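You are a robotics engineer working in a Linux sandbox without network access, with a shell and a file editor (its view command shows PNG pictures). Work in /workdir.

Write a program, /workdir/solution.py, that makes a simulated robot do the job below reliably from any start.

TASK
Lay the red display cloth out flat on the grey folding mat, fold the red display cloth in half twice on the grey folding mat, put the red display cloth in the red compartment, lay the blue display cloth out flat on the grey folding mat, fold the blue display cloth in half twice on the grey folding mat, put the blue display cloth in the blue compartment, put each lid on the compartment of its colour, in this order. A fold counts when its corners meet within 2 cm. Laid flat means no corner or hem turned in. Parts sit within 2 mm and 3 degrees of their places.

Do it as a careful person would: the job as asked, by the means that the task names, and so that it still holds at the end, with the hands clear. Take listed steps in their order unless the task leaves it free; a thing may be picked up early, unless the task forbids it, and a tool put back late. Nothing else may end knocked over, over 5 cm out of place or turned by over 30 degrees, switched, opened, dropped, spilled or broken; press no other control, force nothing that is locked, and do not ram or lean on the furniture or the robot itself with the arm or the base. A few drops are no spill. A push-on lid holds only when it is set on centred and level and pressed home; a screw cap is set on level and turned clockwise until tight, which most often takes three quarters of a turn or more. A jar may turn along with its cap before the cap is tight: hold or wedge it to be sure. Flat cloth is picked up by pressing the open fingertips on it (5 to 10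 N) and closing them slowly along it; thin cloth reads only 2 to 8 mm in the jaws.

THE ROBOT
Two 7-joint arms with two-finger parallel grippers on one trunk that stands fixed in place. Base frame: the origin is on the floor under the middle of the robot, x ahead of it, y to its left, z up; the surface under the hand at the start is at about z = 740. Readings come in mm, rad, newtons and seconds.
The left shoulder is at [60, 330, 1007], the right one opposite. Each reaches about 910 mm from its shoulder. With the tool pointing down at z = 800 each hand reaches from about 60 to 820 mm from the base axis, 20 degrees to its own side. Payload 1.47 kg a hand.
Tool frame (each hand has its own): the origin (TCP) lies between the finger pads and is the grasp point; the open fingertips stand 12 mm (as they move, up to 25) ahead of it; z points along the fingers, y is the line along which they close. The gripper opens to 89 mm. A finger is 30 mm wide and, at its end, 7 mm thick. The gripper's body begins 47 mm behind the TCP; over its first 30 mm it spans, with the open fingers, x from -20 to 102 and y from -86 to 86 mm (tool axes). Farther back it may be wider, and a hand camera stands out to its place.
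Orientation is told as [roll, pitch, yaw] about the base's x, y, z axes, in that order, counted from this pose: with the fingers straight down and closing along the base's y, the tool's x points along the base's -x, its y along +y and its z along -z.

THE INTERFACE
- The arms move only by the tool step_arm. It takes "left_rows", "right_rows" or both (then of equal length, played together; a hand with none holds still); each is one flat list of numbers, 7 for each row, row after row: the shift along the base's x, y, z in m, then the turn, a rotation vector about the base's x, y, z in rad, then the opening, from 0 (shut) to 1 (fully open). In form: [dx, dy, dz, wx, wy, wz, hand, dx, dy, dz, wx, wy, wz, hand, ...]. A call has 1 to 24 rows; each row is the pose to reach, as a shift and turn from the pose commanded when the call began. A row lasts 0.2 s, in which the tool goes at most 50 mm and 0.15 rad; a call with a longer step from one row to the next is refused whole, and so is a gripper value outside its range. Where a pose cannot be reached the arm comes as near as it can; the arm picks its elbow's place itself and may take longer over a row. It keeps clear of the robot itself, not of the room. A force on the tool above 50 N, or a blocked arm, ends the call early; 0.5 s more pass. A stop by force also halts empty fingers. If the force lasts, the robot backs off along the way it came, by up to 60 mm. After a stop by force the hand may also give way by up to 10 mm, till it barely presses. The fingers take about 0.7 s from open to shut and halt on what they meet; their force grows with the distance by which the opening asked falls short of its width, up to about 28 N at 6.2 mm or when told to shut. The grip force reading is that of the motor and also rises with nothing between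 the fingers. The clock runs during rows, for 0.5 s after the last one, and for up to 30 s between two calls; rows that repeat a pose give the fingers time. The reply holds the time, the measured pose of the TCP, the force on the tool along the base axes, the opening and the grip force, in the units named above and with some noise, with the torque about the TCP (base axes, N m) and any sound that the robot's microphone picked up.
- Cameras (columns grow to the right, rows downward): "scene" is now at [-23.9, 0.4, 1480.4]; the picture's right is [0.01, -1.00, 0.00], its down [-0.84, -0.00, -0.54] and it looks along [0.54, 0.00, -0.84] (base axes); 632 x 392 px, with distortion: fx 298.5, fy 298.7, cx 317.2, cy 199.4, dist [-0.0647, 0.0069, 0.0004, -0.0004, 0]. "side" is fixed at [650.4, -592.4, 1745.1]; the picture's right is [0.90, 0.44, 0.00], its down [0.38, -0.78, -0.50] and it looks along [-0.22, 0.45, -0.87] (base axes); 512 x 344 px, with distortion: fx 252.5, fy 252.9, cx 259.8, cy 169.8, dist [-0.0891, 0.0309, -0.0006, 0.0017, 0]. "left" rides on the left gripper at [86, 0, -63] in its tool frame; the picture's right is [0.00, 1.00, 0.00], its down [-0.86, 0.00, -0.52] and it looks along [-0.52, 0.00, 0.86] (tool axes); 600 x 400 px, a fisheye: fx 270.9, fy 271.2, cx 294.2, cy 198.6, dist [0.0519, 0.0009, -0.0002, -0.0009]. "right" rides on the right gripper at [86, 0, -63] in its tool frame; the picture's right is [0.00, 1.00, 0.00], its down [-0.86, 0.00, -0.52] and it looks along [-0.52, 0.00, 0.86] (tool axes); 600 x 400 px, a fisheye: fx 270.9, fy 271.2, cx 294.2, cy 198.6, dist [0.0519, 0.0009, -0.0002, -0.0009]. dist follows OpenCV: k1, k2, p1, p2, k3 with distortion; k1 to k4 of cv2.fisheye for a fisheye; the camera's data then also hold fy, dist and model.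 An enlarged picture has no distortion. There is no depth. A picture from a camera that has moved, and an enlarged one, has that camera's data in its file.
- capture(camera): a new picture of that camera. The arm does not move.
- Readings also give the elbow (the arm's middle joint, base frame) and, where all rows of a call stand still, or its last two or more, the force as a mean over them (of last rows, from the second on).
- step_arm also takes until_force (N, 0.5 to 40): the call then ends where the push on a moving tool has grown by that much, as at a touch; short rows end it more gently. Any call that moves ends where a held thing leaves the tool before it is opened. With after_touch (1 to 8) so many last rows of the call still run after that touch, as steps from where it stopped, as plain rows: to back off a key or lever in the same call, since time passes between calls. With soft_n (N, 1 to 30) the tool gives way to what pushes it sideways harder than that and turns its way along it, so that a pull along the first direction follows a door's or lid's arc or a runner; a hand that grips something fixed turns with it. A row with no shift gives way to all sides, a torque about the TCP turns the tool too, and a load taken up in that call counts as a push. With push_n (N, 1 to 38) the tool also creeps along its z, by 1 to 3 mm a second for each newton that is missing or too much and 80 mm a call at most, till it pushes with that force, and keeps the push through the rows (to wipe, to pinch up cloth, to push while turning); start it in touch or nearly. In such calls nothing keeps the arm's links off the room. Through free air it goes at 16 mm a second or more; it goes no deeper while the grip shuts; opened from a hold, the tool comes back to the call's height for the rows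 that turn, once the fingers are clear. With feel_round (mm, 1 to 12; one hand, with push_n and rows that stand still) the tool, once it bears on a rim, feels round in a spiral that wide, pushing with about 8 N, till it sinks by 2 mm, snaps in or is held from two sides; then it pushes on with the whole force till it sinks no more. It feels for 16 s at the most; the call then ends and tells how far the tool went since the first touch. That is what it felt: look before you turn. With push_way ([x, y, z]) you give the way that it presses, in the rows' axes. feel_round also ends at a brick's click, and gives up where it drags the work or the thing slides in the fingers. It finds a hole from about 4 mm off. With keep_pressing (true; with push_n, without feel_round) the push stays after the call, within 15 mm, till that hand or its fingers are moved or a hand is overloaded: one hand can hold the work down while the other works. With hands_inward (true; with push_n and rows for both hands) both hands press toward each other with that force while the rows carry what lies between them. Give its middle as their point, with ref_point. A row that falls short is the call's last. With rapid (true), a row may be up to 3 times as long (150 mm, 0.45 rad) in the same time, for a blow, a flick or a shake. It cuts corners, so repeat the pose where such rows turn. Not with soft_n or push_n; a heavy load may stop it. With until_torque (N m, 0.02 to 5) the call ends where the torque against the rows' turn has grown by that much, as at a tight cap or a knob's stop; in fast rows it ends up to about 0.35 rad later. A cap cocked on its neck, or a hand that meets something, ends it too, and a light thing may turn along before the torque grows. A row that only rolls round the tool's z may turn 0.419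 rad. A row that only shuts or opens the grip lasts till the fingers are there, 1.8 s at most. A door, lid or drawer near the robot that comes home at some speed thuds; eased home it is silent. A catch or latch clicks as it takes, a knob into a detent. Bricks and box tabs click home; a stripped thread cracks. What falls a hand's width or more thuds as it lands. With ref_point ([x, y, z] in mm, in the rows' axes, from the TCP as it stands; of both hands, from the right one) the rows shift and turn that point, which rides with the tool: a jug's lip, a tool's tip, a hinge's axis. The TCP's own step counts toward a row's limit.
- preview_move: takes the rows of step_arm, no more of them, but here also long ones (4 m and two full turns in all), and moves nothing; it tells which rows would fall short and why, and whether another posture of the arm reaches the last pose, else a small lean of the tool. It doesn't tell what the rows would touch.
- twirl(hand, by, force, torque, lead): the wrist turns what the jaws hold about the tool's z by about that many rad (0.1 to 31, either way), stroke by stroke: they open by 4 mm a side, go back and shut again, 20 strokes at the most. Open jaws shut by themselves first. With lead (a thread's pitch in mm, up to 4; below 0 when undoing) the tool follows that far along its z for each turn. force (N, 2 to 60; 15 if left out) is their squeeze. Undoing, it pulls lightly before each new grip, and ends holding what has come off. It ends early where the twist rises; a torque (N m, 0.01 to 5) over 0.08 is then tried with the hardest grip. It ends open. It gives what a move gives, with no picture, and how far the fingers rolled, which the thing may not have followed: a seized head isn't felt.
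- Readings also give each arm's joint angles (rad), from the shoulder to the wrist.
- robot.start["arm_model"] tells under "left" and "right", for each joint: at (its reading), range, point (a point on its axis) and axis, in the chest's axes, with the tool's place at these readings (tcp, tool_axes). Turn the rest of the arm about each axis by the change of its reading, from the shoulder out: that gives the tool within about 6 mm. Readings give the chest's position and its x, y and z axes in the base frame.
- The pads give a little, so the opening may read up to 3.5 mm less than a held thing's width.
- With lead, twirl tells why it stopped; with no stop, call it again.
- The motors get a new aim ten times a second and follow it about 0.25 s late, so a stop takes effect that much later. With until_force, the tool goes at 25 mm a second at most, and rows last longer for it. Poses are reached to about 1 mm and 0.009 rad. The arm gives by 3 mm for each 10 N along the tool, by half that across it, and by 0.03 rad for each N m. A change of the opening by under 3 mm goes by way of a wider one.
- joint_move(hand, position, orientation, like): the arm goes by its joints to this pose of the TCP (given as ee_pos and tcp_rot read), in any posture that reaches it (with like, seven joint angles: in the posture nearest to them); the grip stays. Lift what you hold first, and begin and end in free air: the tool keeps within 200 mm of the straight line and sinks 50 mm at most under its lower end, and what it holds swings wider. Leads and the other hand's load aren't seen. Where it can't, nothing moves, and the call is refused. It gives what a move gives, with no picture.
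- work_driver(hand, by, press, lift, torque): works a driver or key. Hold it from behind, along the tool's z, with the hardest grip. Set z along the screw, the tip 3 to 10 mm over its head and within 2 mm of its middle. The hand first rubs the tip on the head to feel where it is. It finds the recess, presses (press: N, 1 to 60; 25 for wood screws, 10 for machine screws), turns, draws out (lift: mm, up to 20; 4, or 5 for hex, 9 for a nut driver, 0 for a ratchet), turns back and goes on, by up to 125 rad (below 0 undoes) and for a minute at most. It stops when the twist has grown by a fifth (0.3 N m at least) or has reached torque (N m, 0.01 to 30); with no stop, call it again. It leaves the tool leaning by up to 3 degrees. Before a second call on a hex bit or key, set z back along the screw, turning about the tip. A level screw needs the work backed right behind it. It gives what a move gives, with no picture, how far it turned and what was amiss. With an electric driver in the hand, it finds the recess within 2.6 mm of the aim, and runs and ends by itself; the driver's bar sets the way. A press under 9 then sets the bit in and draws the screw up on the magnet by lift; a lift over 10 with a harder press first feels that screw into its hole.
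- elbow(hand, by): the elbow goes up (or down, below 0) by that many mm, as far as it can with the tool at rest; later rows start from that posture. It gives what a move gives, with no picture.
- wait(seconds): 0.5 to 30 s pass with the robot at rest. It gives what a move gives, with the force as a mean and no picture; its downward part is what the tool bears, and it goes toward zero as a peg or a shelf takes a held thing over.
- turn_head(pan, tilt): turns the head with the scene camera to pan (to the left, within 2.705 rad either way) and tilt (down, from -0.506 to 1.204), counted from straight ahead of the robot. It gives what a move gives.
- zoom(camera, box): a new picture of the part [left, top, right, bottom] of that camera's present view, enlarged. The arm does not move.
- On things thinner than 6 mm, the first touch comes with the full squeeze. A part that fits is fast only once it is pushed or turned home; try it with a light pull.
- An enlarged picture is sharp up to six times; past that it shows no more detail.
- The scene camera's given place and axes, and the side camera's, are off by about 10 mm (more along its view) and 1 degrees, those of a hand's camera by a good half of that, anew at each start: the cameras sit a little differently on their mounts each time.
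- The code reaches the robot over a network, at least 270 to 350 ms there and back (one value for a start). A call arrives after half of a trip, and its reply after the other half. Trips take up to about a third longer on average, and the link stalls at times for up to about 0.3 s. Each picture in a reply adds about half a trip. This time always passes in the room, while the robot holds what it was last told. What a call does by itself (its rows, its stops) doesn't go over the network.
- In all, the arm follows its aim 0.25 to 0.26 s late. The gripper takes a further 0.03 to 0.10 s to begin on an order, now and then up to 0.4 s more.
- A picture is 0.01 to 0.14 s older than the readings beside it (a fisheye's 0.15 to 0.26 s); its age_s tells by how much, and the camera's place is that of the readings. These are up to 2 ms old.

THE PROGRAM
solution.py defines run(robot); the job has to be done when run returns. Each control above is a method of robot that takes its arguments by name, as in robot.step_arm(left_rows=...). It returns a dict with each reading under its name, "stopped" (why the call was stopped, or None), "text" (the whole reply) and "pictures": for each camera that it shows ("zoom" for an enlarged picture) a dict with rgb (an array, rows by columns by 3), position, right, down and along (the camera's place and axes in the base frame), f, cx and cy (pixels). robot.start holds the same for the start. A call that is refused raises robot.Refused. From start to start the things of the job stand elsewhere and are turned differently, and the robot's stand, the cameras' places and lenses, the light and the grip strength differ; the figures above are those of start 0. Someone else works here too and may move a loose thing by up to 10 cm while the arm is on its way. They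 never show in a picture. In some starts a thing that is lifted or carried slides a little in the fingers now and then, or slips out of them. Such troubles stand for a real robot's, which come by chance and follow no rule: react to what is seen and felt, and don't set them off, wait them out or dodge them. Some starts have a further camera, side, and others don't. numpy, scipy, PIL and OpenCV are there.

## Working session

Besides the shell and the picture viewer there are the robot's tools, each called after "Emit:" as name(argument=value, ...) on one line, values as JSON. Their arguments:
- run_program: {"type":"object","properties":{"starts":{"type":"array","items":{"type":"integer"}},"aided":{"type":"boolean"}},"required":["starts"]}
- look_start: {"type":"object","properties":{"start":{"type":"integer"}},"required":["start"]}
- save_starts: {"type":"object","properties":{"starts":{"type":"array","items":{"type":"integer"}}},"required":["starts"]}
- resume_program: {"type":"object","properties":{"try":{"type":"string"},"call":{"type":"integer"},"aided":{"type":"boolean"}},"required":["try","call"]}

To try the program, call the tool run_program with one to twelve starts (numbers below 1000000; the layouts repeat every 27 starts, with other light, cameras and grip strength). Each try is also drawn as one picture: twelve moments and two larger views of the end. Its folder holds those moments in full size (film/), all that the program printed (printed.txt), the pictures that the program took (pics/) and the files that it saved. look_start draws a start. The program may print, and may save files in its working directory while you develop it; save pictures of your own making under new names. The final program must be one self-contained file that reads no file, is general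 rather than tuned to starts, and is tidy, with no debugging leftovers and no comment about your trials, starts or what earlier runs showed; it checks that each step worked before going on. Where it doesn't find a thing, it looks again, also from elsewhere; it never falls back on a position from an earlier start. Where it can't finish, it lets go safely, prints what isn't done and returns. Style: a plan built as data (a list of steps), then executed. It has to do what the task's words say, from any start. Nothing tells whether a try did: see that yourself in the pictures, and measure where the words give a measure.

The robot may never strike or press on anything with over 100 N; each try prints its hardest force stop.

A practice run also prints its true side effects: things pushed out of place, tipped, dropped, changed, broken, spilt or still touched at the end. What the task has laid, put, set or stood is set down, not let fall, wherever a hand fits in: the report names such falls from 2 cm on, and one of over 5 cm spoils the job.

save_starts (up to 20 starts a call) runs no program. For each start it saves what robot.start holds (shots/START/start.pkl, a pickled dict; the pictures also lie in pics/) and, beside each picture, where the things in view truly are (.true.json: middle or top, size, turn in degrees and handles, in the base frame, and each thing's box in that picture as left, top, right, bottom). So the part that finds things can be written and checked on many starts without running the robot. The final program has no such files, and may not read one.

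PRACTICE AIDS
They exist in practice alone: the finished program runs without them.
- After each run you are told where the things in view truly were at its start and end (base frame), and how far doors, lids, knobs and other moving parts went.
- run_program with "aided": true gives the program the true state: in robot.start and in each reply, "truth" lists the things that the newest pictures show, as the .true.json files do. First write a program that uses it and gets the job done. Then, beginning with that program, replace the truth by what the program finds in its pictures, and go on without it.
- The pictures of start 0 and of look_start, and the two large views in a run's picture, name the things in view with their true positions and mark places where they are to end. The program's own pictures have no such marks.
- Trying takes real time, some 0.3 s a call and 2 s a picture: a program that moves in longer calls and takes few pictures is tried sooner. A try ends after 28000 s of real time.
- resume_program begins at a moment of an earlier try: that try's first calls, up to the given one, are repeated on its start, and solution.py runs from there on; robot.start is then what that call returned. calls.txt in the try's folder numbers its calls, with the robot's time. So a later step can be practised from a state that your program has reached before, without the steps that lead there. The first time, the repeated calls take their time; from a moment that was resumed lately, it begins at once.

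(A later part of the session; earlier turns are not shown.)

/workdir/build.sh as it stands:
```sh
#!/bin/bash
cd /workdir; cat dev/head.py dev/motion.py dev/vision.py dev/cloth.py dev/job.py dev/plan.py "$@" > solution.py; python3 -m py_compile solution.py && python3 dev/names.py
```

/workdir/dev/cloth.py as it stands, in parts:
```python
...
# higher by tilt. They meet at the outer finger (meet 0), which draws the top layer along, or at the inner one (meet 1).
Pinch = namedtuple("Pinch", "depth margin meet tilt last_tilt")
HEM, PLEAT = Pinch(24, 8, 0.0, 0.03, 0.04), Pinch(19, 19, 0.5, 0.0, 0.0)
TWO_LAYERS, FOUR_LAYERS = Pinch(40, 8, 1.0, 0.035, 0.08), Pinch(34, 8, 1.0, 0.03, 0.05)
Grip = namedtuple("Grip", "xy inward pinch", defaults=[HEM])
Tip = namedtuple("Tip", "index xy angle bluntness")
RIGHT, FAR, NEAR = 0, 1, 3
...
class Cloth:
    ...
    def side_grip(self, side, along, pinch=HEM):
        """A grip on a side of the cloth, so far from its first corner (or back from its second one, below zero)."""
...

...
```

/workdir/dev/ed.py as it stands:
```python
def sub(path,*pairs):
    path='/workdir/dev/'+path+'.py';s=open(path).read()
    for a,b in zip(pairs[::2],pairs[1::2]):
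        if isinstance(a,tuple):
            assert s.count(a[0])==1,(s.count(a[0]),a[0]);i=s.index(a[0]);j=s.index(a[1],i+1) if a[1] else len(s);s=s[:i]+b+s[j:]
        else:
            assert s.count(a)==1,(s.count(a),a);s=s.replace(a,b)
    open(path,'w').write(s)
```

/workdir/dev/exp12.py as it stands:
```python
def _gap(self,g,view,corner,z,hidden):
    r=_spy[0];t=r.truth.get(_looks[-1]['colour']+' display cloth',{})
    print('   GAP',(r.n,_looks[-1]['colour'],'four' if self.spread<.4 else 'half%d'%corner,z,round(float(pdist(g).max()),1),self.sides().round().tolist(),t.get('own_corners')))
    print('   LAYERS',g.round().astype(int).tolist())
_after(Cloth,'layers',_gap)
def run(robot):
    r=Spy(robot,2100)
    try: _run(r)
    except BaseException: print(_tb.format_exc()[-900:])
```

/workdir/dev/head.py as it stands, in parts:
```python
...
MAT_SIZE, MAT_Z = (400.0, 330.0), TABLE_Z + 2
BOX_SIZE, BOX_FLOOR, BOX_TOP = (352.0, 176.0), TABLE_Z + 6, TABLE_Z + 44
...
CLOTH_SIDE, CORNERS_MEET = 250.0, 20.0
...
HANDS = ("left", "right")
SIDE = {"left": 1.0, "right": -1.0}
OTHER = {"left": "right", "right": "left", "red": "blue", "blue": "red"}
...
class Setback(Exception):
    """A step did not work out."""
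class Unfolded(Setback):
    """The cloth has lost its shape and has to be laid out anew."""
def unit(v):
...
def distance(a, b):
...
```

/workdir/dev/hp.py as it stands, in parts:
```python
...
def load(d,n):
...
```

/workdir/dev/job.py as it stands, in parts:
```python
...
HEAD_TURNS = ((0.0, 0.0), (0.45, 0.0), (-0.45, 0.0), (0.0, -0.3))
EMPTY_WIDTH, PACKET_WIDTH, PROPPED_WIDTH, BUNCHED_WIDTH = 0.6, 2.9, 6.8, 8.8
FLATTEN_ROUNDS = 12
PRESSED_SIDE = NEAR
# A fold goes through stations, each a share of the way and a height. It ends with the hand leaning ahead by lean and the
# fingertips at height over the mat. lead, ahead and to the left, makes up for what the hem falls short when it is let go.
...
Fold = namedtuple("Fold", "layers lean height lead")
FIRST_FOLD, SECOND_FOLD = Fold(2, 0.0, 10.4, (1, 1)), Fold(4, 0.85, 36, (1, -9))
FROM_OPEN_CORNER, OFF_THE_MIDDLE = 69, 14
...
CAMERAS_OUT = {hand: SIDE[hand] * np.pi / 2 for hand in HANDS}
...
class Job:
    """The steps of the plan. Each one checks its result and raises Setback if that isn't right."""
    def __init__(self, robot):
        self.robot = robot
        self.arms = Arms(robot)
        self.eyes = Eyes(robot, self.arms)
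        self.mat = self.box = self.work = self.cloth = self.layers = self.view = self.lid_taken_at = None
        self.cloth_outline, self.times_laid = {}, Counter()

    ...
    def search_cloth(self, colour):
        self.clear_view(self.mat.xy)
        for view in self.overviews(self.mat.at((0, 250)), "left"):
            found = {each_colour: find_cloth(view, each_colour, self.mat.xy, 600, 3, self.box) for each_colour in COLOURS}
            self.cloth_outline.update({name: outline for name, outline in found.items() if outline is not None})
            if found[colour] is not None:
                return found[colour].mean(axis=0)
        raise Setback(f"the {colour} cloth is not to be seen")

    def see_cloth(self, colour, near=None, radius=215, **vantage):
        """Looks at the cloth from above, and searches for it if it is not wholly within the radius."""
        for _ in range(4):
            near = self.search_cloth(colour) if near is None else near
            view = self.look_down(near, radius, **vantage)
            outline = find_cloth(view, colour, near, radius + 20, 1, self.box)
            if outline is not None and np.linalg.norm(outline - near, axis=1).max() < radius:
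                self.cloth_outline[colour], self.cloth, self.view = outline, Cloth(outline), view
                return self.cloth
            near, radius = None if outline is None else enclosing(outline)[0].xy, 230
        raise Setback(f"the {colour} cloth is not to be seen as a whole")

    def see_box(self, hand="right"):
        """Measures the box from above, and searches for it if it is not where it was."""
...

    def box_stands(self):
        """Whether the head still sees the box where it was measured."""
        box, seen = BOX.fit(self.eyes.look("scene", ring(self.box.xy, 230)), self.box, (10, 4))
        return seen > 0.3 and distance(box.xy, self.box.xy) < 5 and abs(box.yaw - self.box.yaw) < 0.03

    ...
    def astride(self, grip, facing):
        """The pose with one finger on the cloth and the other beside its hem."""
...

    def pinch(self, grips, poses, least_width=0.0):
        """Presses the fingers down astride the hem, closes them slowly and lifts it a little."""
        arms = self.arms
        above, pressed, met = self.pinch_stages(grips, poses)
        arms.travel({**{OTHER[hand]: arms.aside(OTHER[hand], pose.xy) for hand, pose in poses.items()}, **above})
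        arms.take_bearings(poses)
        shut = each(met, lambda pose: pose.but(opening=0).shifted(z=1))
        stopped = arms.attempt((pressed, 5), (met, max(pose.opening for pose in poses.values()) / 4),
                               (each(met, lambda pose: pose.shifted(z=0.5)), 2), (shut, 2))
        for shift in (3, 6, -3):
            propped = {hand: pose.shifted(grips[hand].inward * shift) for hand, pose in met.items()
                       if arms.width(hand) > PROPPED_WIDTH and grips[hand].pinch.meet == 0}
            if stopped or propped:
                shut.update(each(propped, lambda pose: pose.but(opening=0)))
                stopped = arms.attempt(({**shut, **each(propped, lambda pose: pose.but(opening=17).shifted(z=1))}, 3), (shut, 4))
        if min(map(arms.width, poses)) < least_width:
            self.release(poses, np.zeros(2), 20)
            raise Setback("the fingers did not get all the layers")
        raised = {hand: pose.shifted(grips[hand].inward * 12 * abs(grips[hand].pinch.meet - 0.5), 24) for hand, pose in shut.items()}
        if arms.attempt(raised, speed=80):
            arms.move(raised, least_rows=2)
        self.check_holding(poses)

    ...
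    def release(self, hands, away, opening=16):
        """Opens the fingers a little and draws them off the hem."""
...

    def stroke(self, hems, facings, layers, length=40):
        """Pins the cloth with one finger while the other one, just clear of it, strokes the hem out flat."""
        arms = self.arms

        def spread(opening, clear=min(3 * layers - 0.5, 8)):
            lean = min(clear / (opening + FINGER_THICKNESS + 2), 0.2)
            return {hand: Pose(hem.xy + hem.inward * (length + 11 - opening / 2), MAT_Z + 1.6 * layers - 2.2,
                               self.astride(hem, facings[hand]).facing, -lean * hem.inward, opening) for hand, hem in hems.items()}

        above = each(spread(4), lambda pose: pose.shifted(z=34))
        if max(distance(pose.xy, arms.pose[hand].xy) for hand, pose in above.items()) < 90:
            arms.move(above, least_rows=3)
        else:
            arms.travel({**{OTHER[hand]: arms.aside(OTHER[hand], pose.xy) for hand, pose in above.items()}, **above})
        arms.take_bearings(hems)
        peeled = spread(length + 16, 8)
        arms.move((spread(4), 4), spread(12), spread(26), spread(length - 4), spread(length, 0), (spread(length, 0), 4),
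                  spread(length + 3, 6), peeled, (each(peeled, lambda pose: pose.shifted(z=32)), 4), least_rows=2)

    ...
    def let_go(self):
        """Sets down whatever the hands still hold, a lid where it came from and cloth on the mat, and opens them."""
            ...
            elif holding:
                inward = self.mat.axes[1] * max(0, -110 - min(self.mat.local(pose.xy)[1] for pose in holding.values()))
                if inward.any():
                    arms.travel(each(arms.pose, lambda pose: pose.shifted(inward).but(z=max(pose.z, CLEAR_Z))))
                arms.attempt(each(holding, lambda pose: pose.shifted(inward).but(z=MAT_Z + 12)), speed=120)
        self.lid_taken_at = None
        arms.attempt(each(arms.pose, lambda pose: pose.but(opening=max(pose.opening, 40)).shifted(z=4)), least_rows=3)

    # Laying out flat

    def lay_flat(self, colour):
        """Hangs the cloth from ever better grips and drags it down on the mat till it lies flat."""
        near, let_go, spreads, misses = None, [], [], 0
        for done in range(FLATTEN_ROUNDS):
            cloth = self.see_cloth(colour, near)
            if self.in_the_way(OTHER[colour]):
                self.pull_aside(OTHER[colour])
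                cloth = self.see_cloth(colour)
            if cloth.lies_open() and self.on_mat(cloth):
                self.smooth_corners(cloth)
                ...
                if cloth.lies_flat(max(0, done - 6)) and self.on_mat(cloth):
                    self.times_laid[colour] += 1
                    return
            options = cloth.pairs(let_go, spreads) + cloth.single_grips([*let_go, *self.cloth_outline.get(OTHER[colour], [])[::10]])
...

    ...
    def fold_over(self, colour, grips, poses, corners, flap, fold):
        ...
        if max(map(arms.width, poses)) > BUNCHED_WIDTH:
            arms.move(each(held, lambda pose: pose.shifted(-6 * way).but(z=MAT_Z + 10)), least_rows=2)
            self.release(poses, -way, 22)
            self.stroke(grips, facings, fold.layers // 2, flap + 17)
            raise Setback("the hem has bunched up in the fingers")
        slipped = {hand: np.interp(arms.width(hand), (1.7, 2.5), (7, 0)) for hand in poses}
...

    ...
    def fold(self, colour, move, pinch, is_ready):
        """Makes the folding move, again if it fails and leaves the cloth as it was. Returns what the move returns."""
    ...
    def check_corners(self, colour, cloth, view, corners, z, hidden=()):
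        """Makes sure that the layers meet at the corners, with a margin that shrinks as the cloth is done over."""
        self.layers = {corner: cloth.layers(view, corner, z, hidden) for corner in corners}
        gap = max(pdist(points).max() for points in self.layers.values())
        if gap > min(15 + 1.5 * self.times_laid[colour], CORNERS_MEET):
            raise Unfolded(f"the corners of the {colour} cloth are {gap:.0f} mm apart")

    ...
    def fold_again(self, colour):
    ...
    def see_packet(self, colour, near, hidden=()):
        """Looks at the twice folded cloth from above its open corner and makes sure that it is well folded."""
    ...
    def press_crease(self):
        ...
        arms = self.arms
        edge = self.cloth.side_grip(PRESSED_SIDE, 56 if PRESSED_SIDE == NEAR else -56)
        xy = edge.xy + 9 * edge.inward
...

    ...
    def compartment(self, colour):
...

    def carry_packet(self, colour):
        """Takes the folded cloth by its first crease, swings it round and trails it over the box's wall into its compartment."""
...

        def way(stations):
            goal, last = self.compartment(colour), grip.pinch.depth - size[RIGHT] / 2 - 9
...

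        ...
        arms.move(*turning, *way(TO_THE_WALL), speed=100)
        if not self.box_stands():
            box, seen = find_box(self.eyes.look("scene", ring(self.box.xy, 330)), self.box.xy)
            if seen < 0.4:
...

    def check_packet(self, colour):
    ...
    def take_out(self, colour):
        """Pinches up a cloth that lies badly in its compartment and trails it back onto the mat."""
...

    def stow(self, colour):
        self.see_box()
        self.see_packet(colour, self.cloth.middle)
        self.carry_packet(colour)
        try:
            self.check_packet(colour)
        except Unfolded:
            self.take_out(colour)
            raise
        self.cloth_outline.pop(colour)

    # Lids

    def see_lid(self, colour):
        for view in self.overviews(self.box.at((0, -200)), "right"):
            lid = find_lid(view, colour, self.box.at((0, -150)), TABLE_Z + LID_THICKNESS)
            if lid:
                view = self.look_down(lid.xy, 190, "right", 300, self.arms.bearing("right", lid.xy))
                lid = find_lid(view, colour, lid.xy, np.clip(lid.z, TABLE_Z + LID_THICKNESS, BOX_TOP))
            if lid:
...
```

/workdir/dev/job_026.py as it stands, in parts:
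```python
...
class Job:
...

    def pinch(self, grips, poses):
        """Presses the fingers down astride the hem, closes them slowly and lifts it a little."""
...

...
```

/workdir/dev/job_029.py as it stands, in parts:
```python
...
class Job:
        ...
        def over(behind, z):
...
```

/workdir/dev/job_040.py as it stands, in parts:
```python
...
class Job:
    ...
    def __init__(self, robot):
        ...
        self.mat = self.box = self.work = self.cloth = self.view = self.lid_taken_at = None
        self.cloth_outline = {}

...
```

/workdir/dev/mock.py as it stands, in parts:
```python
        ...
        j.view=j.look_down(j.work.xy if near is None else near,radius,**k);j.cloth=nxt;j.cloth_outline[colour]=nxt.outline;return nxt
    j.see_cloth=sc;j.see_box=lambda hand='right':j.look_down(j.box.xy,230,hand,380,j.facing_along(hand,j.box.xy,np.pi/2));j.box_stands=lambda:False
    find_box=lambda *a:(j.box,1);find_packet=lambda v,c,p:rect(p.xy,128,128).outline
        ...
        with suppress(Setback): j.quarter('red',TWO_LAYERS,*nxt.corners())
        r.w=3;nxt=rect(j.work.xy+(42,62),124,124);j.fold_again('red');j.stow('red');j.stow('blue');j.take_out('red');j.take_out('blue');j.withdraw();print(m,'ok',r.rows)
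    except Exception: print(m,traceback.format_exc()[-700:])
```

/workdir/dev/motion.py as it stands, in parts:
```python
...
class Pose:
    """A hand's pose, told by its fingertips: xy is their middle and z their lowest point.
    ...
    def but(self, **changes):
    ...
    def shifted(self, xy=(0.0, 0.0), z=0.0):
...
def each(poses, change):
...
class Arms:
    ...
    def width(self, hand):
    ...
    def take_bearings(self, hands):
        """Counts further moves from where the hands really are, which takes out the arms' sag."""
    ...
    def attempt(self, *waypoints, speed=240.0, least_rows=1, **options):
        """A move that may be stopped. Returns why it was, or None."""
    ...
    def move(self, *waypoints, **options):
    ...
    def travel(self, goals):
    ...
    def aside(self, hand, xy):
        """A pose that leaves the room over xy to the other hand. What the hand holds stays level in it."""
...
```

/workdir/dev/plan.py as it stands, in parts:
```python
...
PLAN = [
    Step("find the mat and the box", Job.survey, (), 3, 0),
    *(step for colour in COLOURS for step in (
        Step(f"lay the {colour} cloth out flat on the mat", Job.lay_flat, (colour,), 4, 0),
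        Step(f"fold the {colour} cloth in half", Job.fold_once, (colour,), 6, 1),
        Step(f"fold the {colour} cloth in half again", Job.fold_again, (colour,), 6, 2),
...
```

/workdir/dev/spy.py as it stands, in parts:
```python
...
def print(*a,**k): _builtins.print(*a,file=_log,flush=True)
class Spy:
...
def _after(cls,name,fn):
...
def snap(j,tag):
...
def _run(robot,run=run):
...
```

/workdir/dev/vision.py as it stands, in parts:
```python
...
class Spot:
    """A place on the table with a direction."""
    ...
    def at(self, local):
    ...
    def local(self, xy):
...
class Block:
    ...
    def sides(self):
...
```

View /workdir/pics/m.png

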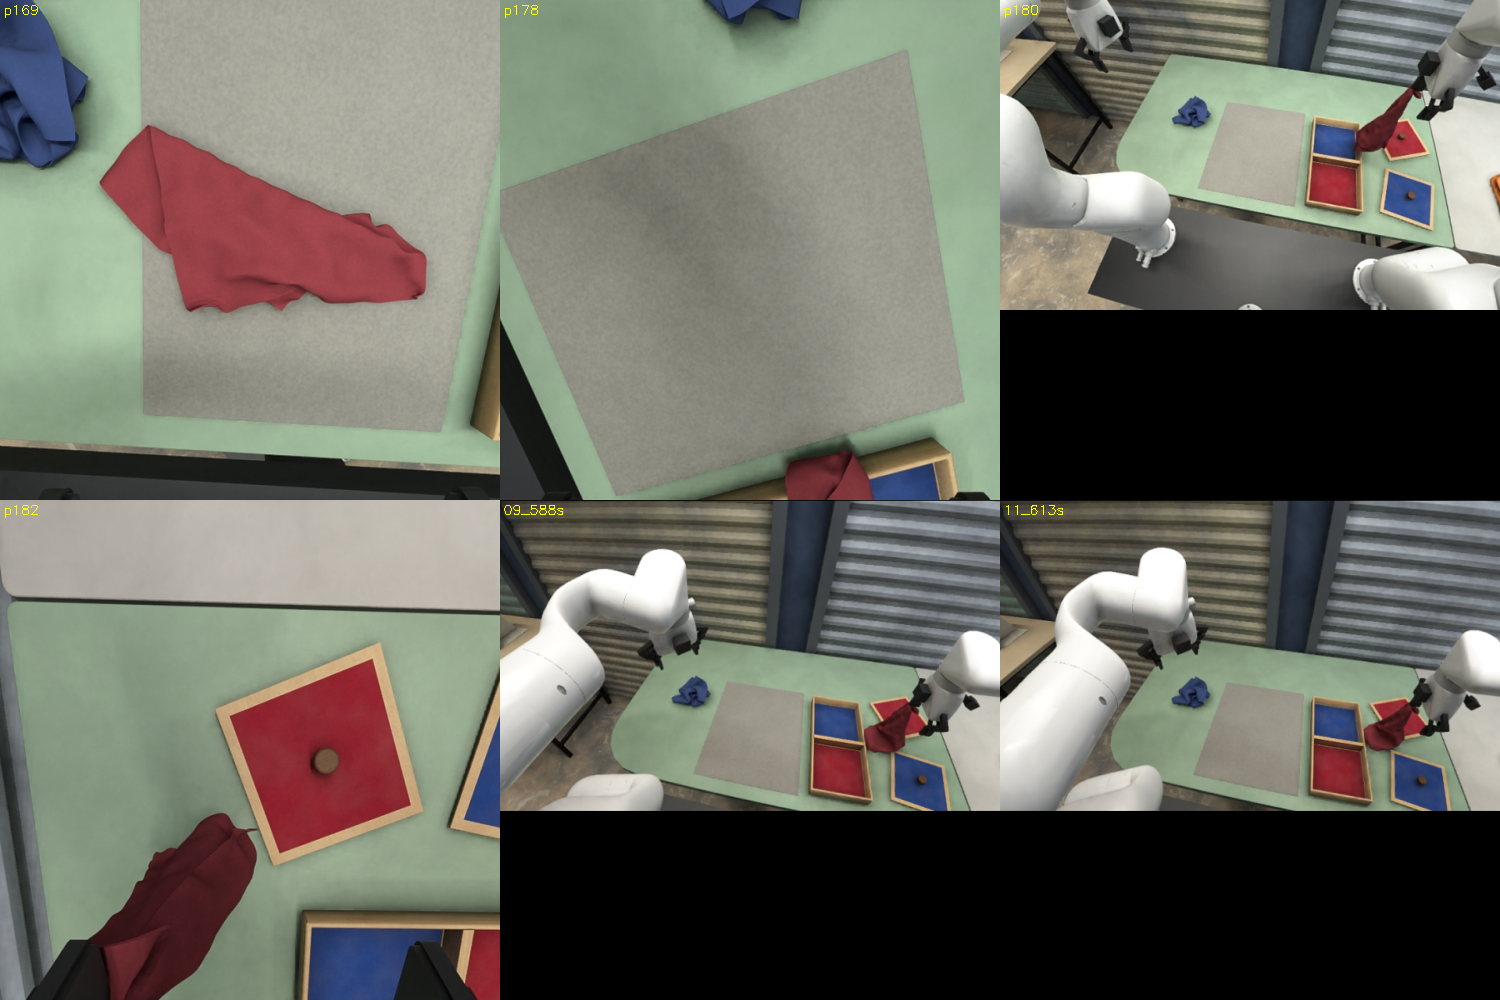

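```bash
cd /workdir/dev; cp job.py job_043.py; python3 - <<'E'
from ed import sub
sub('cloth',
('Pinch = namedtuple','Grip = namedtuple'),
'''# step is how far they close in a row; in steps under 4 mm they get time to settle, and the hem bunches up less.
Pinch = namedtuple("Pinch", "depth margin meet tilt last_tilt step")
HEM, PLEAT = Pinch(24, 8, 0.0, 0.03, 0.04, 4.6), Pinch(19, 19, 0.5, 0.0, 0.0, 4.0)
TWO_LAYERS, FOUR_LAYERS = Pinch(40, 8, 1.0, 0.035, 0.08, 3.7), Pinch(34, 8, 1.0, 0.03, 0.05, 4.7)
''')
sub('job',
'0.6, 2.9, 6.8, 8.8','0.6, 2.95, 6.8, 8.8',
'PRESSED_SIDE = NEAR\n','STROKE_CLEARANCE = {1: 2.5, 2: 5.5, 4: 4.3}\n',
'Fold(2, 0.0, 10.4, (1, 1)), Fold(4, 0.85, 36, (1, -9))','Fold(2, 0.0, 10.4, (0, 0)), Fold(4, 0.85, 36, (2, -4))',
'69, 14','69, 26',
'clear=min(3 * layers - 0.5, 8)','clear=STROKE_CLEARANCE[layers]',
'above = each(spread(4), lambda','above = each(spread(length / 4), lambda',
'''(spread(4), 4), spread(12), spread(26), spread(length - 4), spread(length, 0), (spread(length, 0), 4),
                  spread(length + 3, 6), peeled,''','''(spread(length / 4), 4), spread(0.43 * length), spread(0.68 * length), spread(length - 4), spread(length, 0),
                  (spread(length, 0), 4), spread(length + 3, 6), peeled,''',
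'(met, max(pose.opening for pose in poses.values()) / 4)','(met, max(pose.opening / grips[hand].pinch.step for hand, pose in poses.items()))',
'def pinch(self, grips, poses, least_width=0.0):','def pinch(self, grips, poses):',
'''        if min(map(arms.width, poses)) < least_width:
            self.release(poses, np.zeros(2), 20)
            raise Setback("the fingers did not get all the layers")
''','',
'''    def stroke(self, hems''','''    def put_back(self, grips, layers):
        """Sets a hem that was badly pinched down again and strokes it flat."""
        way = unit(sum(grip.inward for grip in grips.values()))
        held = {hand: self.arms.pose[hand].shifted(-6 * way).but(z=MAT_Z + 10, lean=(0, 0)) for hand in grips}
        self.arms.move(held, least_rows=2)
        self.release(grips, -way, 22)
        self.stroke(grips, each(held, lambda pose: pose.facing), layers, 17 + max(grip.pinch.depth for grip in grips.values()))

    def stroke(self, hems''',
'''            arms.move(each(held, lambda pose: pose.shifted(-6 * way).but(z=MAT_Z + 10)), least_rows=2)
            self.release(poses, -way, 22)
            self.stroke(grips, facings, fold.layers // 2, flap + 17)
''','''            self.put_back(grips, fold.layers // 2)
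''',
'''                return found[colour].mean(axis=0)
        raise Setback(f"the {colour} cloth is not to be seen")
''','''                return found[colour].mean(axis=0)
        return None
''',
'''if near is None else near
            view = self''','''if near is None else near
            if near is None:
                break
            view = self''',
'''        raise Setback(f"the {colour} cloth is not to be seen as a whole")''',
'''        self.strip_fingers()
        raise Unfolded(f"the {colour} cloth is not to be seen on the table")''',
'''    # Laying out flat
''','''    def strip_fingers(self):
        """Frees cloth that may have caught on a finger: each hand trails over the mat and lifts off while the other presses."""
        arms = self.arms
        for hand in HANDS:
            other, side = OTHER[hand], SIDE[hand]
            high = Pose(self.work.at((0, -side * 130)), MAT_Z + 1.4 * CLOTH_SIDE, CAMERAS_OUT[hand], opening=30)
            low = high.but(xy=self.work.at((0, side * 115)), z=MAT_Z + 12)
            pin = Pose(self.work.at((0, -side * 92)), MAT_Z - 4, CAMERAS_OUT[other], opening=30)
            arms.travel({hand: high, other: arms.aside(other, high.xy)})
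            arms.move({hand: high.shifted(z=-130)}, {hand: low})
            arms.travel({other: pin.shifted(z=30)})
            arms.attempt({other: pin}, speed=15, until_force=5)
            arms.attempt({hand: low.shifted(z=230)}, until_force=8)

    # Laying out flat
''',
'edge = self.cloth.side_grip(PRESSED_SIDE, 56 if PRESSED_SIDE == NEAR else -56)','edge = self.cloth.side_grip(PRESSED_SIDE, 56 if PRESSED_SIDE == NEAR else -56)',
('    def carry_packet','        def way(stations)'),
'''    def take_packet(self):
        """Pinches the folded cloth by its first crease, in line with the open corner so that no layer lags behind."""
        grips = {"right": self.cloth.side_grip(NEAR, self.cloth.sides()[NEAR] / 2 - OFF_THE_MIDDLE, FOUR_LAYERS)}
        self.pinch(grips, each(grips, lambda grip: self.astride(grip, CAMERAS_OUT["right"])))
        if self.arms.width("right") < PACKET_WIDTH:
            self.put_back(grips, 4)
            raise Setback("the fingers did not get all the layers")
        return grips["right"]

    def carry_packet(self, colour, grip):
        """Swings the folded cloth round on the mat and trails it over the box's wall into its compartment."""
        arms, hand, size = self.arms, "right", self.cloth.sides()

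''',
'''        if not self.box_stands():
            box, seen''','''        if not self.box_stands(11):
            box, seen''',
'''            if not self.box_stands():
                back''','''            if not self.box_stands(5):
                back''',
'def box_stands(self):','def box_stands(self, leeway):',
'distance(box.xy, self.box.xy) < 5 and abs(box.yaw - self.box.yaw) < 0.03','distance(box.xy, self.box.xy) < leeway and abs(box.yaw - self.box.yaw) < leeway / 170',
('    def stow(self','    # Lids'),
'''    def stow(self, colour):
        if colour in self.cloth_outline:
            self.see_box()
            self.see_packet(colour, self.cloth.middle)
            grip = self.take_packet()
            try:
                self.carry_packet(colour, grip)
            except Setback as setback:
                self.let_go()
                if self.box.local(self.arms.pose["right"].xy)[1] > BOX_SIZE[1] / 2:
                    raise Unfolded(setback) from None
            del self.cloth_outline[colour]
        try:
            self.check_packet(colour)
        except Unfolded:
            self.take_out(colour)
            raise

''',
'''        """Makes sure that the layers meet at the corners, with a margin that shrinks as the cloth is done over."""''',
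'''        """Makes sure that the layers meet at the corners, with a margin for their thickness."""''',
'gap > min(15 + 1.5 * self.times_laid[colour], CORNERS_MEET)','gap > CORNERS_MEET - 2',
'''                    self.times_laid[colour] += 1
''','',
'self.cloth_outline, self.times_laid = {}, Counter()','self.cloth_outline = {}',
'FLATTEN_ROUNDS = 12\n','FLATTEN_ROUNDS = 12\nPRESSED_SIDE = RIGHT\n')
sub('mock','j.box_stands=lambda:False','j.box_stands=lambda a:False',"j.stow('blue');","j.cloth_outline['blue']=nxt.outline;j.stow('blue');j.strip_fingers();r.w=2;exec('with suppress(Setback): j.take_packet()');")
E
cat > exp14.py <<'E'
import glob as _glob
def restore(r,d,n):
    j=Job(r)
    for f in sorted(_glob.glob(d+'/p[0-9]*.pkl')):
        if int(f[-7:-4])<=n:
            o=_pickle.load(open(f,'rb'));j.eyes.mount[o['cam']]=o['mount'];j.eyes.gains[o['cam']]=o['gains']
    j.mat=Spot(*o['mat']);j.box=Spot(*o['box']);j.work=Spot(*j.mat.at(np.clip(j.mat.local((480, 0)), (-46, -12), (35, 5))), j.mat.yaw)
    j.arms.height_error=dict.fromkeys(HANDS,-.65);j.arms.take_bearings(HANDS);return j
def run(robot):
    if robot.start['time_s']>1:
        r=Spy(robot,200);j=restore(r,'/workdir/runs/041_start13',186)
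        try: j.strip_fingers();j.see_cloth('red',j.mat.xy)
        except BaseException: print(_tb.format_exc()[-900:])
        return
    r=Spy(robot,2400);k=[r.id]
    def again(j,c):
        global PRESSED_SIDE
        k[0]+=1;PRESSED_SIDE=(NEAR,RIGHT)[k[0]%2];print('   VARIANT near','RxxN'[PRESSED_SIDE]);j.fold_again(c)
    _after(Job,'stroke',lambda j,res,*a:_sys._getframe(3).f_code.co_name=='quarter' and snap(j,'str'))
    PLAN[:]=[s._replace(action={'fold_again':again}.get(s.action.__name__,s.action)) for s in PLAN]
    try: _run(r)
    except BaseException: print(_tb.format_exc()[-900:])
E
cd ..; ./build.sh dev/spy.py dev/exp12.py dev/exp14.py; timeout 500 python3 dev/mock.py 2>&1 | tail -20; sed -n 176,179p runs/041_start13/calls.txt | cut -c1-100; grep -l "/workdir" dev/exp*.py
```

```text
(440, -114) Traceback (most recent call last):
  File "/workdir/dev/mock.py", line 38, in <module>
    nxt=rect(j.mat.at((50,150)),120,150);j.pull_aside('blue')
                                         ~~~~~~~~~~~~^^^^^^^^
  File "<string>", line 1208, in pull_aside
  File "<string>", line 1196, in first_to_suit
  File "<string>", line 1044, in deal_out
  File "<string>", line 1012, in astride
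ValueError: too many values to unpack (expected 5)

(540, -14) Traceback (most recent call last):
  File "/workdir/dev/mock.py", line 38, in <module>
    nxt=rect(j.mat.at((50,150)),120,150);j.pull_aside('blue')
                                         ~~~~~~~~~~~~^^^^^^^^
  File "<string>", line 1208, in pull_aside
  File "<string>", line 1196, in first_to_suit
  File "<string>", line 1044, in deal_out
  File "<string>", line 1012, in astride
ValueError: too many values to unpack (expected 5)

176 533.6 s step_arm
177 536.0 s step_arm
178 536.3 s zoom
179 539.8 s step_arm
dev/exp14.py
```

```bash
cd /workdir; wc -l dev/{head,motion,vision,cloth,job,plan}.py; grep -n "grip.pinch" dev/job.py
```

```text
   72 dev/head.py
  234 dev/motion.py
  377 dev/vision.py
  181 dev/cloth.py
  679 dev/job.py
   35 dev/plan.py
 1578 total
148:        depth, margin, _, tilt, _ = grip.pinch
156:        return pose.shifted(grip.inward * pose.opening * (grip.pinch.meet - 0.5)).but(opening=3.3, lean=grip.inward * grip.pinch.last_tilt)
167:        return grip.pinch != PLEAT and (np.abs(self.box.local(pose.xy)) < BOX.size / 2 + room).all()
172:                        - MAT.size / 2).max(axis=1).min() for depth in (grip.pinch.depth, -grip.pinch.margin))
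244:        self.stroke(grips, each(held, lambda pose: pose.facing), layers, 17 + max(grip.pinch.depth for grip in grips.values()))
536:            goal, last = self.compartment(colour), grip.pinch.depth - size[RIGHT] / 2 - 9
```

```bash
cd /workdir; cat dev/head.py dev/motion.py
```

```text
"""Flattens, folds and boxes two display cloths, then puts the lids on their compartments.

Lengths are in mm and angles in rad, in the robot's base frame.
"""
from collections import Counter, namedtuple
from contextlib import suppress
from copy import copy
from itertools import permutations, product

import cv2
import numpy as np
from scipy.ndimage import gaussian_filter1d, minimum_filter1d
from scipy.optimize import least_squares
from scipy.signal import find_peaks
from scipy.spatial.distance import cdist, pdist
from scipy.spatial.transform import Rotation

# The things of the job
COLOURS = ("red", "blue")
TABLE_Z = 740.0
MAT_SIZE, MAT_Z = (400.0, 330.0), TABLE_Z + 2
BOX_SIZE, BOX_FLOOR, BOX_TOP = (352.0, 176.0), TABLE_Z + 6, TABLE_Z + 44
COMPARTMENT_SIDE, COMPARTMENT_AT = 164.0, {"red": (-88.0, 0.0), "blue": (88.0, 0.0)}
INLAY_SIDE, LID_THICKNESS, PLUG_DEPTH = 149.0, 12.0, 6.0
CLOTH_SIDE, CORNERS_MEET = 250.0, 20.0
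CLEAR_Z = TABLE_Z + 95

# The robot
HANDS = ("left", "right")
SIDE = {"left": 1.0, "right": -1.0}
OTHER = {"left": "right", "right": "left", "red": "blue", "blue": "red"}
FULL_OPENING, FINGER_AHEAD, FINGER_WIDTH, FINGER_THICKNESS = 89.0, 26.0, 30.0, 7.0
CAMERA_AT = np.array([86.0, 0.0, -63.0])
CAMERA_AXES = np.array([[0.0, 1.0, 0.0], [-0.857, 0.0, -0.516], [-0.516, 0.0, 0.857]])
WRIST_BEHIND, WRIST_ASIDE, WRIST_REACH, WRIST_ROLL = 247.0, 76.0, 634.0, 2.55
NEAREST_REACH, WOUND_UP = 265.0, 0.7
HAND_BALLS = np.array([[0, 0, 5, 32], [0, 35, -55, 32], [0, -35, -55, 32], [0, 0, -110, 54], [0, 0, -165, 54],
                       [0, 0, -215, 54], [0, 0, -265, 62], [86, 0, -63, 26], [66, 0, -105, 24], [-62, 0, -150, 28]])
ROW_TIME, ROW_TURN, ROWS_PER_CALL = 0.2, 0.14, 24


class Setback(Exception):
    """A step did not work out."""


class Unfolded(Setback):
    """The cloth has lost its shape and has to be laid out anew."""


def unit(v):
    v = np.asarray(v, float)
    return v / max(np.linalg.norm(v), 1e-9)


def distance(a, b):
    return float(np.linalg.norm(np.subtract(a, b)))


def heading(v):
    return float(np.arctan2(v[1], v[0]))


def towards(angle):
    return np.array([np.cos(angle), np.sin(angle)])


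def across(v):
    return np.array([-v[1], v[0]])


def wrap(angle, period=2 * np.pi):
    return (angle + period / 2) % period - period / 2


# ---------------------------------------------------------------- moving

class Pose:
    """A hand's pose, told by its fingertips: xy is their middle and z their lowest point.

    facing is the bearing of the camera's side of the hand, counted on without wrapping; the fingers close across it.
    lean is the way the fingers point off the vertical, and its length is the angle.
    """

    def __init__(self, xy, z, facing, lean=(0.0, 0.0), opening=0.0):
        self.xy, self.z, self.facing = np.array(xy, float), float(z), float(facing)
        self.lean, self.opening = np.array(lean, float), float(opening)

    @staticmethod
    def of_tool(tcp, turn, near_facing, opening):
        fingers = turn.apply([0, 0, 1])
        lean = unit(fingers[:2]) * np.arccos(np.clip(-fingers[2], -1, 1))
        facing = heading((Rotation.from_rotvec([-lean[1], lean[0], 0]) * turn).apply([1, 0, 0]))
        return Pose((0, 0), 0, near_facing + wrap(facing - near_facing), lean, opening).with_point_at(np.zeros(3), tcp)

    def but(self, **changes):
        return Pose(**{**vars(self), **changes})

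    def shifted(self, xy=(0.0, 0.0), z=0.0):
        return self.but(xy=self.xy + xy, z=self.z + z)

    def blend(self, other, t):
        return Pose(**{name: value + t * (getattr(other, name) - value) for name, value in vars(self).items()})

    def with_point_at(self, tool_point, place):
        shift = place - self.tcp - self.rotation.apply(tool_point)
        return self.shifted(shift[:2], shift[2])

    @property
    def rotation(self):
        return Rotation.from_rotvec([self.lean[1], -self.lean[0], 0]) * Rotation.from_euler("xz", [np.pi, self.facing])

    @property
    def tcp(self):
        axes = self.rotation.as_matrix()
        dip = np.abs(axes[2, :2]) @ [FINGER_WIDTH / 2, min(self.opening, 45) / 2 + FINGER_THICKNESS]
        drawn_back = (self.opening - 18) ** 2 / 390
        return np.array([*self.xy, self.z + dip]) - (FINGER_AHEAD - drawn_back) * axes[:, 2]


def each(poses, change):
    return {hand: change(pose) for hand, pose in poses.items()}


class Arms:
    """Moves the two hands through waypoints, each a dict of poses by hand, and keeps them apart."""

    def __init__(self, robot):
        self.robot = robot
        self.reading = robot.start
        chest = np.array(robot.start["chest position"])
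        self.shoulder = {hand: chest + robot.start["arm_model"][hand]["point"][0] for hand in HANDS}
        self.height_error = dict.fromkeys(HANDS, 0.0)
        self.pose = {}
        for hand in HANDS:
            roll = SIDE[hand] * self.reading[hand + "_joint angles"][6]
            self.pose[hand] = self.measured(hand, self.bearing(hand, self.reading[hand + "_ee_pos"][:2]) + roll)

    def bearing(self, hand, xy):
        return heading(xy - self.shoulder[hand][:2])

    def range_to(self, hand, xy):
        return distance(xy, self.shoulder[hand][:2])

    def width(self, hand):
        return self.reading[hand + "_grip_width"]

    def tool_frame(self, hand):
        turn = Rotation.from_euler("xyz", self.reading[hand + "_tcp_rot"]) * Rotation.from_euler("y", np.pi)
        return np.array(self.reading[hand + "_ee_pos"], float), turn

    def measured(self, hand, near_facing=None, opening=None):
        near_facing = self.pose[hand].facing if near_facing is None else near_facing
        pose = Pose.of_tool(*self.tool_frame(hand), near_facing, self.width(hand) if opening is None else opening)
        return pose.shifted(z=-self.height_error[hand])

    def take_bearings(self, hands):
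        """Counts further moves from where the hands really are, which takes out the arms' sag."""
        for hand in hands:
            self.pose[hand] = self.measured(hand, opening=self.pose[hand].opening)

    def overreach(self, hand, pose):
        fingers = pose.rotation.apply([0, 0, 1])
        arm = pose.tcp - WRIST_BEHIND * fingers - self.shoulder[hand]
        along = arm @ fingers
        return np.hypot(along, np.linalg.norm(arm - along * fingers) - WRIST_ASIDE) - WRIST_REACH

    def reachable(self, hand, pose):
        """The pose, leaning outward as much as the arm needs to get there."""
        outward = towards(self.bearing(hand, pose.xy))
        for _ in range(12):
            missing = self.overreach(hand, pose)
            if missing <= 1:
                return pose
            pose = pose.but(lean=pose.lean + min(missing / 270, 0.2) * outward)
        raise Setback(f"the {hand} hand cannot reach {np.round(pose.tcp)}")

    def rock(self, hand, poses):
        """The least lean about the fingers' closing line, which keeps both tips down, that puts the poses within reach."""
        way = towards(poses[0].facing) * np.sign(np.cos(poses[0].facing - self.bearing(hand, poses[0].xy)))
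        for angle in np.arange(0, 0.31, 0.02):
            if all(self.overreach(hand, pose.but(lean=pose.lean + angle * way)) < -3 for pose in poses):
                return angle * way
        return None

    def can_face(self, hand, pose):
        return abs(pose.facing - self.bearing(hand, pose.xy)) <= WRIST_ROLL

    def clearance(self, poses):
        """The gap between the two hands with their cameras, wrists and forearms."""
        middles = []
        for hand in HANDS:
            balls = poses[hand].tcp + poses[hand].rotation.apply(HAND_BALLS[:, :3])
            wrist = poses[hand].tcp + poses[hand].rotation.apply([0, 0, -WRIST_BEHIND])
            home = unit((self.shoulder[hand] - wrist) * [1, 1, 0])
            middles.append(np.vstack([balls, wrist + np.outer([76, 150], home)]))
        radii = np.r_[HAND_BALLS[:, 3], 60, 60]
        return (cdist(*middles) - radii - radii[:, None]).min()

    def rows(self, waypoints, speed=240.0, least_rows=1):
        rows = [self.pose]
        for waypoint in waypoints:
            waypoint, fewest = waypoint if isinstance(waypoint, tuple) else (waypoint, least_rows)
            last = rows[-1]
            goal = {hand: self.reachable(hand, pose) for hand, pose in waypoint.items()}
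            count = max(fewest, *(distance(pose.tcp, last[hand].tcp) / (speed * ROW_TIME) for hand, pose in goal.items()),
                        *(np.hypot(pose.facing - last[hand].facing, distance(pose.lean, last[hand].lean)) / ROW_TURN
                          for hand, pose in goal.items()))
            for count in int(np.ceil(count)) + np.array([0, 1, 2, 4, 8, 16]):
                leg = [{**last, **{hand: self.reachable(hand, last[hand].blend(pose, (k + 1) / count))
                                   for hand, pose in goal.items()}} for k in range(count)]
                if all((b[hand].rotation * a[hand].rotation.inv()).magnitude() < 0.149 and distance(a[hand].tcp, b[hand].tcp) < 49.9
                       for a, b in zip([last] + leg, leg) for hand in goal):
                    break
            rows += leg
        return rows[1:]

    def keeps_apart(self, rows):
        return min(map(self.clearance, rows), default=0) >= min(0, self.clearance(self.pose) - 2)

    def play(self, rows, **options):
        """Sends rows to the robot. Returns why they ended early, or None."""
        hands = [hand for hand in HANDS if any(row[hand] is not self.pose[hand] for row in rows)]
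        for first in range(0, len(rows), ROWS_PER_CALL):
            part = rows[first:first + ROWS_PER_CALL]
            numbers = {hand + "_rows": [number for row in part for number in self.numbers(hand, row[hand])] for hand in hands}
            self.reading = self.robot.step_arm(**numbers, **options)
            trouble = self.reading["stopped"] or ("out of reach" if "out of reach" in self.reading["text"] else None)
            self.pose = dict(part[-1])
            if trouble or "push_n" in options:
                for hand in hands:
                    self.pose[hand] = self.measured(hand, part[len(part) // 2][hand].facing, part[-1][hand].opening)
            if trouble:
                return trouble
        return None

    def numbers(self, hand, pose):
        start = self.pose[hand]
        turn = (pose.rotation * start.rotation.inv()).as_rotvec()
        return [float(number) for number in (*(pose.tcp - start.tcp) / 1000, *turn, np.clip(pose.opening / FULL_OPENING, 0, 1))]

    def attempt(self, *waypoints, speed=240.0, least_rows=1, **options):
        """A move that may be stopped. Returns why it was, or None."""
        rows = self.rows(waypoints, speed, least_rows)
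        if not self.keeps_apart(rows):
            raise Setback("the hands would meet")
        return self.play(rows, **options)

    def move(self, *waypoints, **options):
        trouble = self.attempt(*waypoints, **options)
        if trouble:
            raise Setback(f"a move ended early: {trouble}")

    def unwind(self, hand):
        """Brings the elbow back over the arm's line if the joints have wound up. The hand ends where it is."""
        joints, pose = self.reading[hand + "_joint angles"], self.pose[hand]
        if abs(joints[2]) > WOUND_UP or abs(joints[4]) > 2 * WOUND_UP or joints[5] < 0:
            bearing = self.bearing(hand, pose.xy - WRIST_BEHIND * pose.lean)
            like = np.array([-SIDE[hand] * bearing, 0, 0, joints[3], 0, 1.2, SIDE[hand] * (pose.facing - bearing)])
            angles = (pose.rotation * Rotation.from_euler("y", -np.pi)).as_euler("xyz")
            with suppress(self.robot.Refused):
                self.reading = self.robot.joint_move(hand=hand, position=pose.tcp.tolist(), orientation=angles.tolist(), like=like.tolist())
                if self.reading["stopped"]:
                    self.take_bearings([hand])

    def route(self, goals):
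        """Rows that take hands to their goals above everything on the table, and round each other if need be, or None."""
        risen = {hand: self.pose[hand].but(z=max(self.pose[hand].z, CLEAR_Z)) for hand in goals}
        above = each(goals, lambda pose: pose.but(z=max(pose.z, CLEAR_Z)))
        for apart in (0, 50, 100, 160):
            detour = [{hand: pose.shifted((0, SIDE[hand] * apart)) for hand, pose in poses.items()} for poses in (risen, above)]
            making_way = {hand: pose if self.pose[hand].z >= CLEAR_Z else self.pose[hand] for hand, pose in detour[0].items()}
            rows = self.rows([making_way, {hand: pose.but(z=risen[hand].z) for hand, pose in making_way.items()}, *detour, above, goals],
                             least_rows=0)
            if self.keeps_apart(rows):
                return rows
        return None

    def travel(self, goals):
        for hand in goals:
            if self.pose[hand].opening > 0 and self.pose[hand].z > CLEAR_Z + 80 > goals[hand].z:
                self.unwind(hand)
        rows = self.route(goals)
        trouble = "the hands would meet" if rows is None else self.play(rows)
        if trouble:
            raise Setback(f"a move ended early: {trouble}")

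    def aside(self, hand, xy):
        """A pose that leaves the room over xy to the other hand. What the hand holds stays level in it."""
        pose = self.pose[hand]
        outward = max(SIDE[hand] * xy[1] + 400, SIDE[hand] * pose.xy[1])
        place = np.array([np.clip(xy[0], 400, 480), SIDE[hand] * np.clip(outward, 200, 680)])
        if pose.opening == 0:
            return pose.but(xy=place, z=TABLE_Z + 200)
        bearing = self.bearing(hand, place)
        return Pose(place, TABLE_Z + 200, np.clip(pose.facing, bearing - 2, bearing + 2), opening=FULL_OPENING)

    def vantage(self, hand, xy, height, facing, offset=(0.0, 0.0)):
        """A pose with the camera aimed at xy from as nearly above xy + offset as the arm allows, clear of the fingers."""
        outward = towards(self.bearing(hand, xy))
        for short in sorted(range(-240, 500, 20), key=abs):
            slant = short * outward - offset
            lean = 0.28 * towards(facing) + unit(slant) * np.arctan2(np.linalg.norm(slant), height)
            pose = Pose(xy, 0, facing, lean, FULL_OPENING).with_point_at(CAMERA_AT, lifted(xy - slant, TABLE_Z + height))
            if self.overreach(hand, pose) <= -10 and self.range_to(hand, pose.xy - WRIST_BEHIND * lean) >= NEAREST_REACH:
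                return pose
        raise Setback(f"the {hand} hand cannot look at {np.round(xy)}")
```

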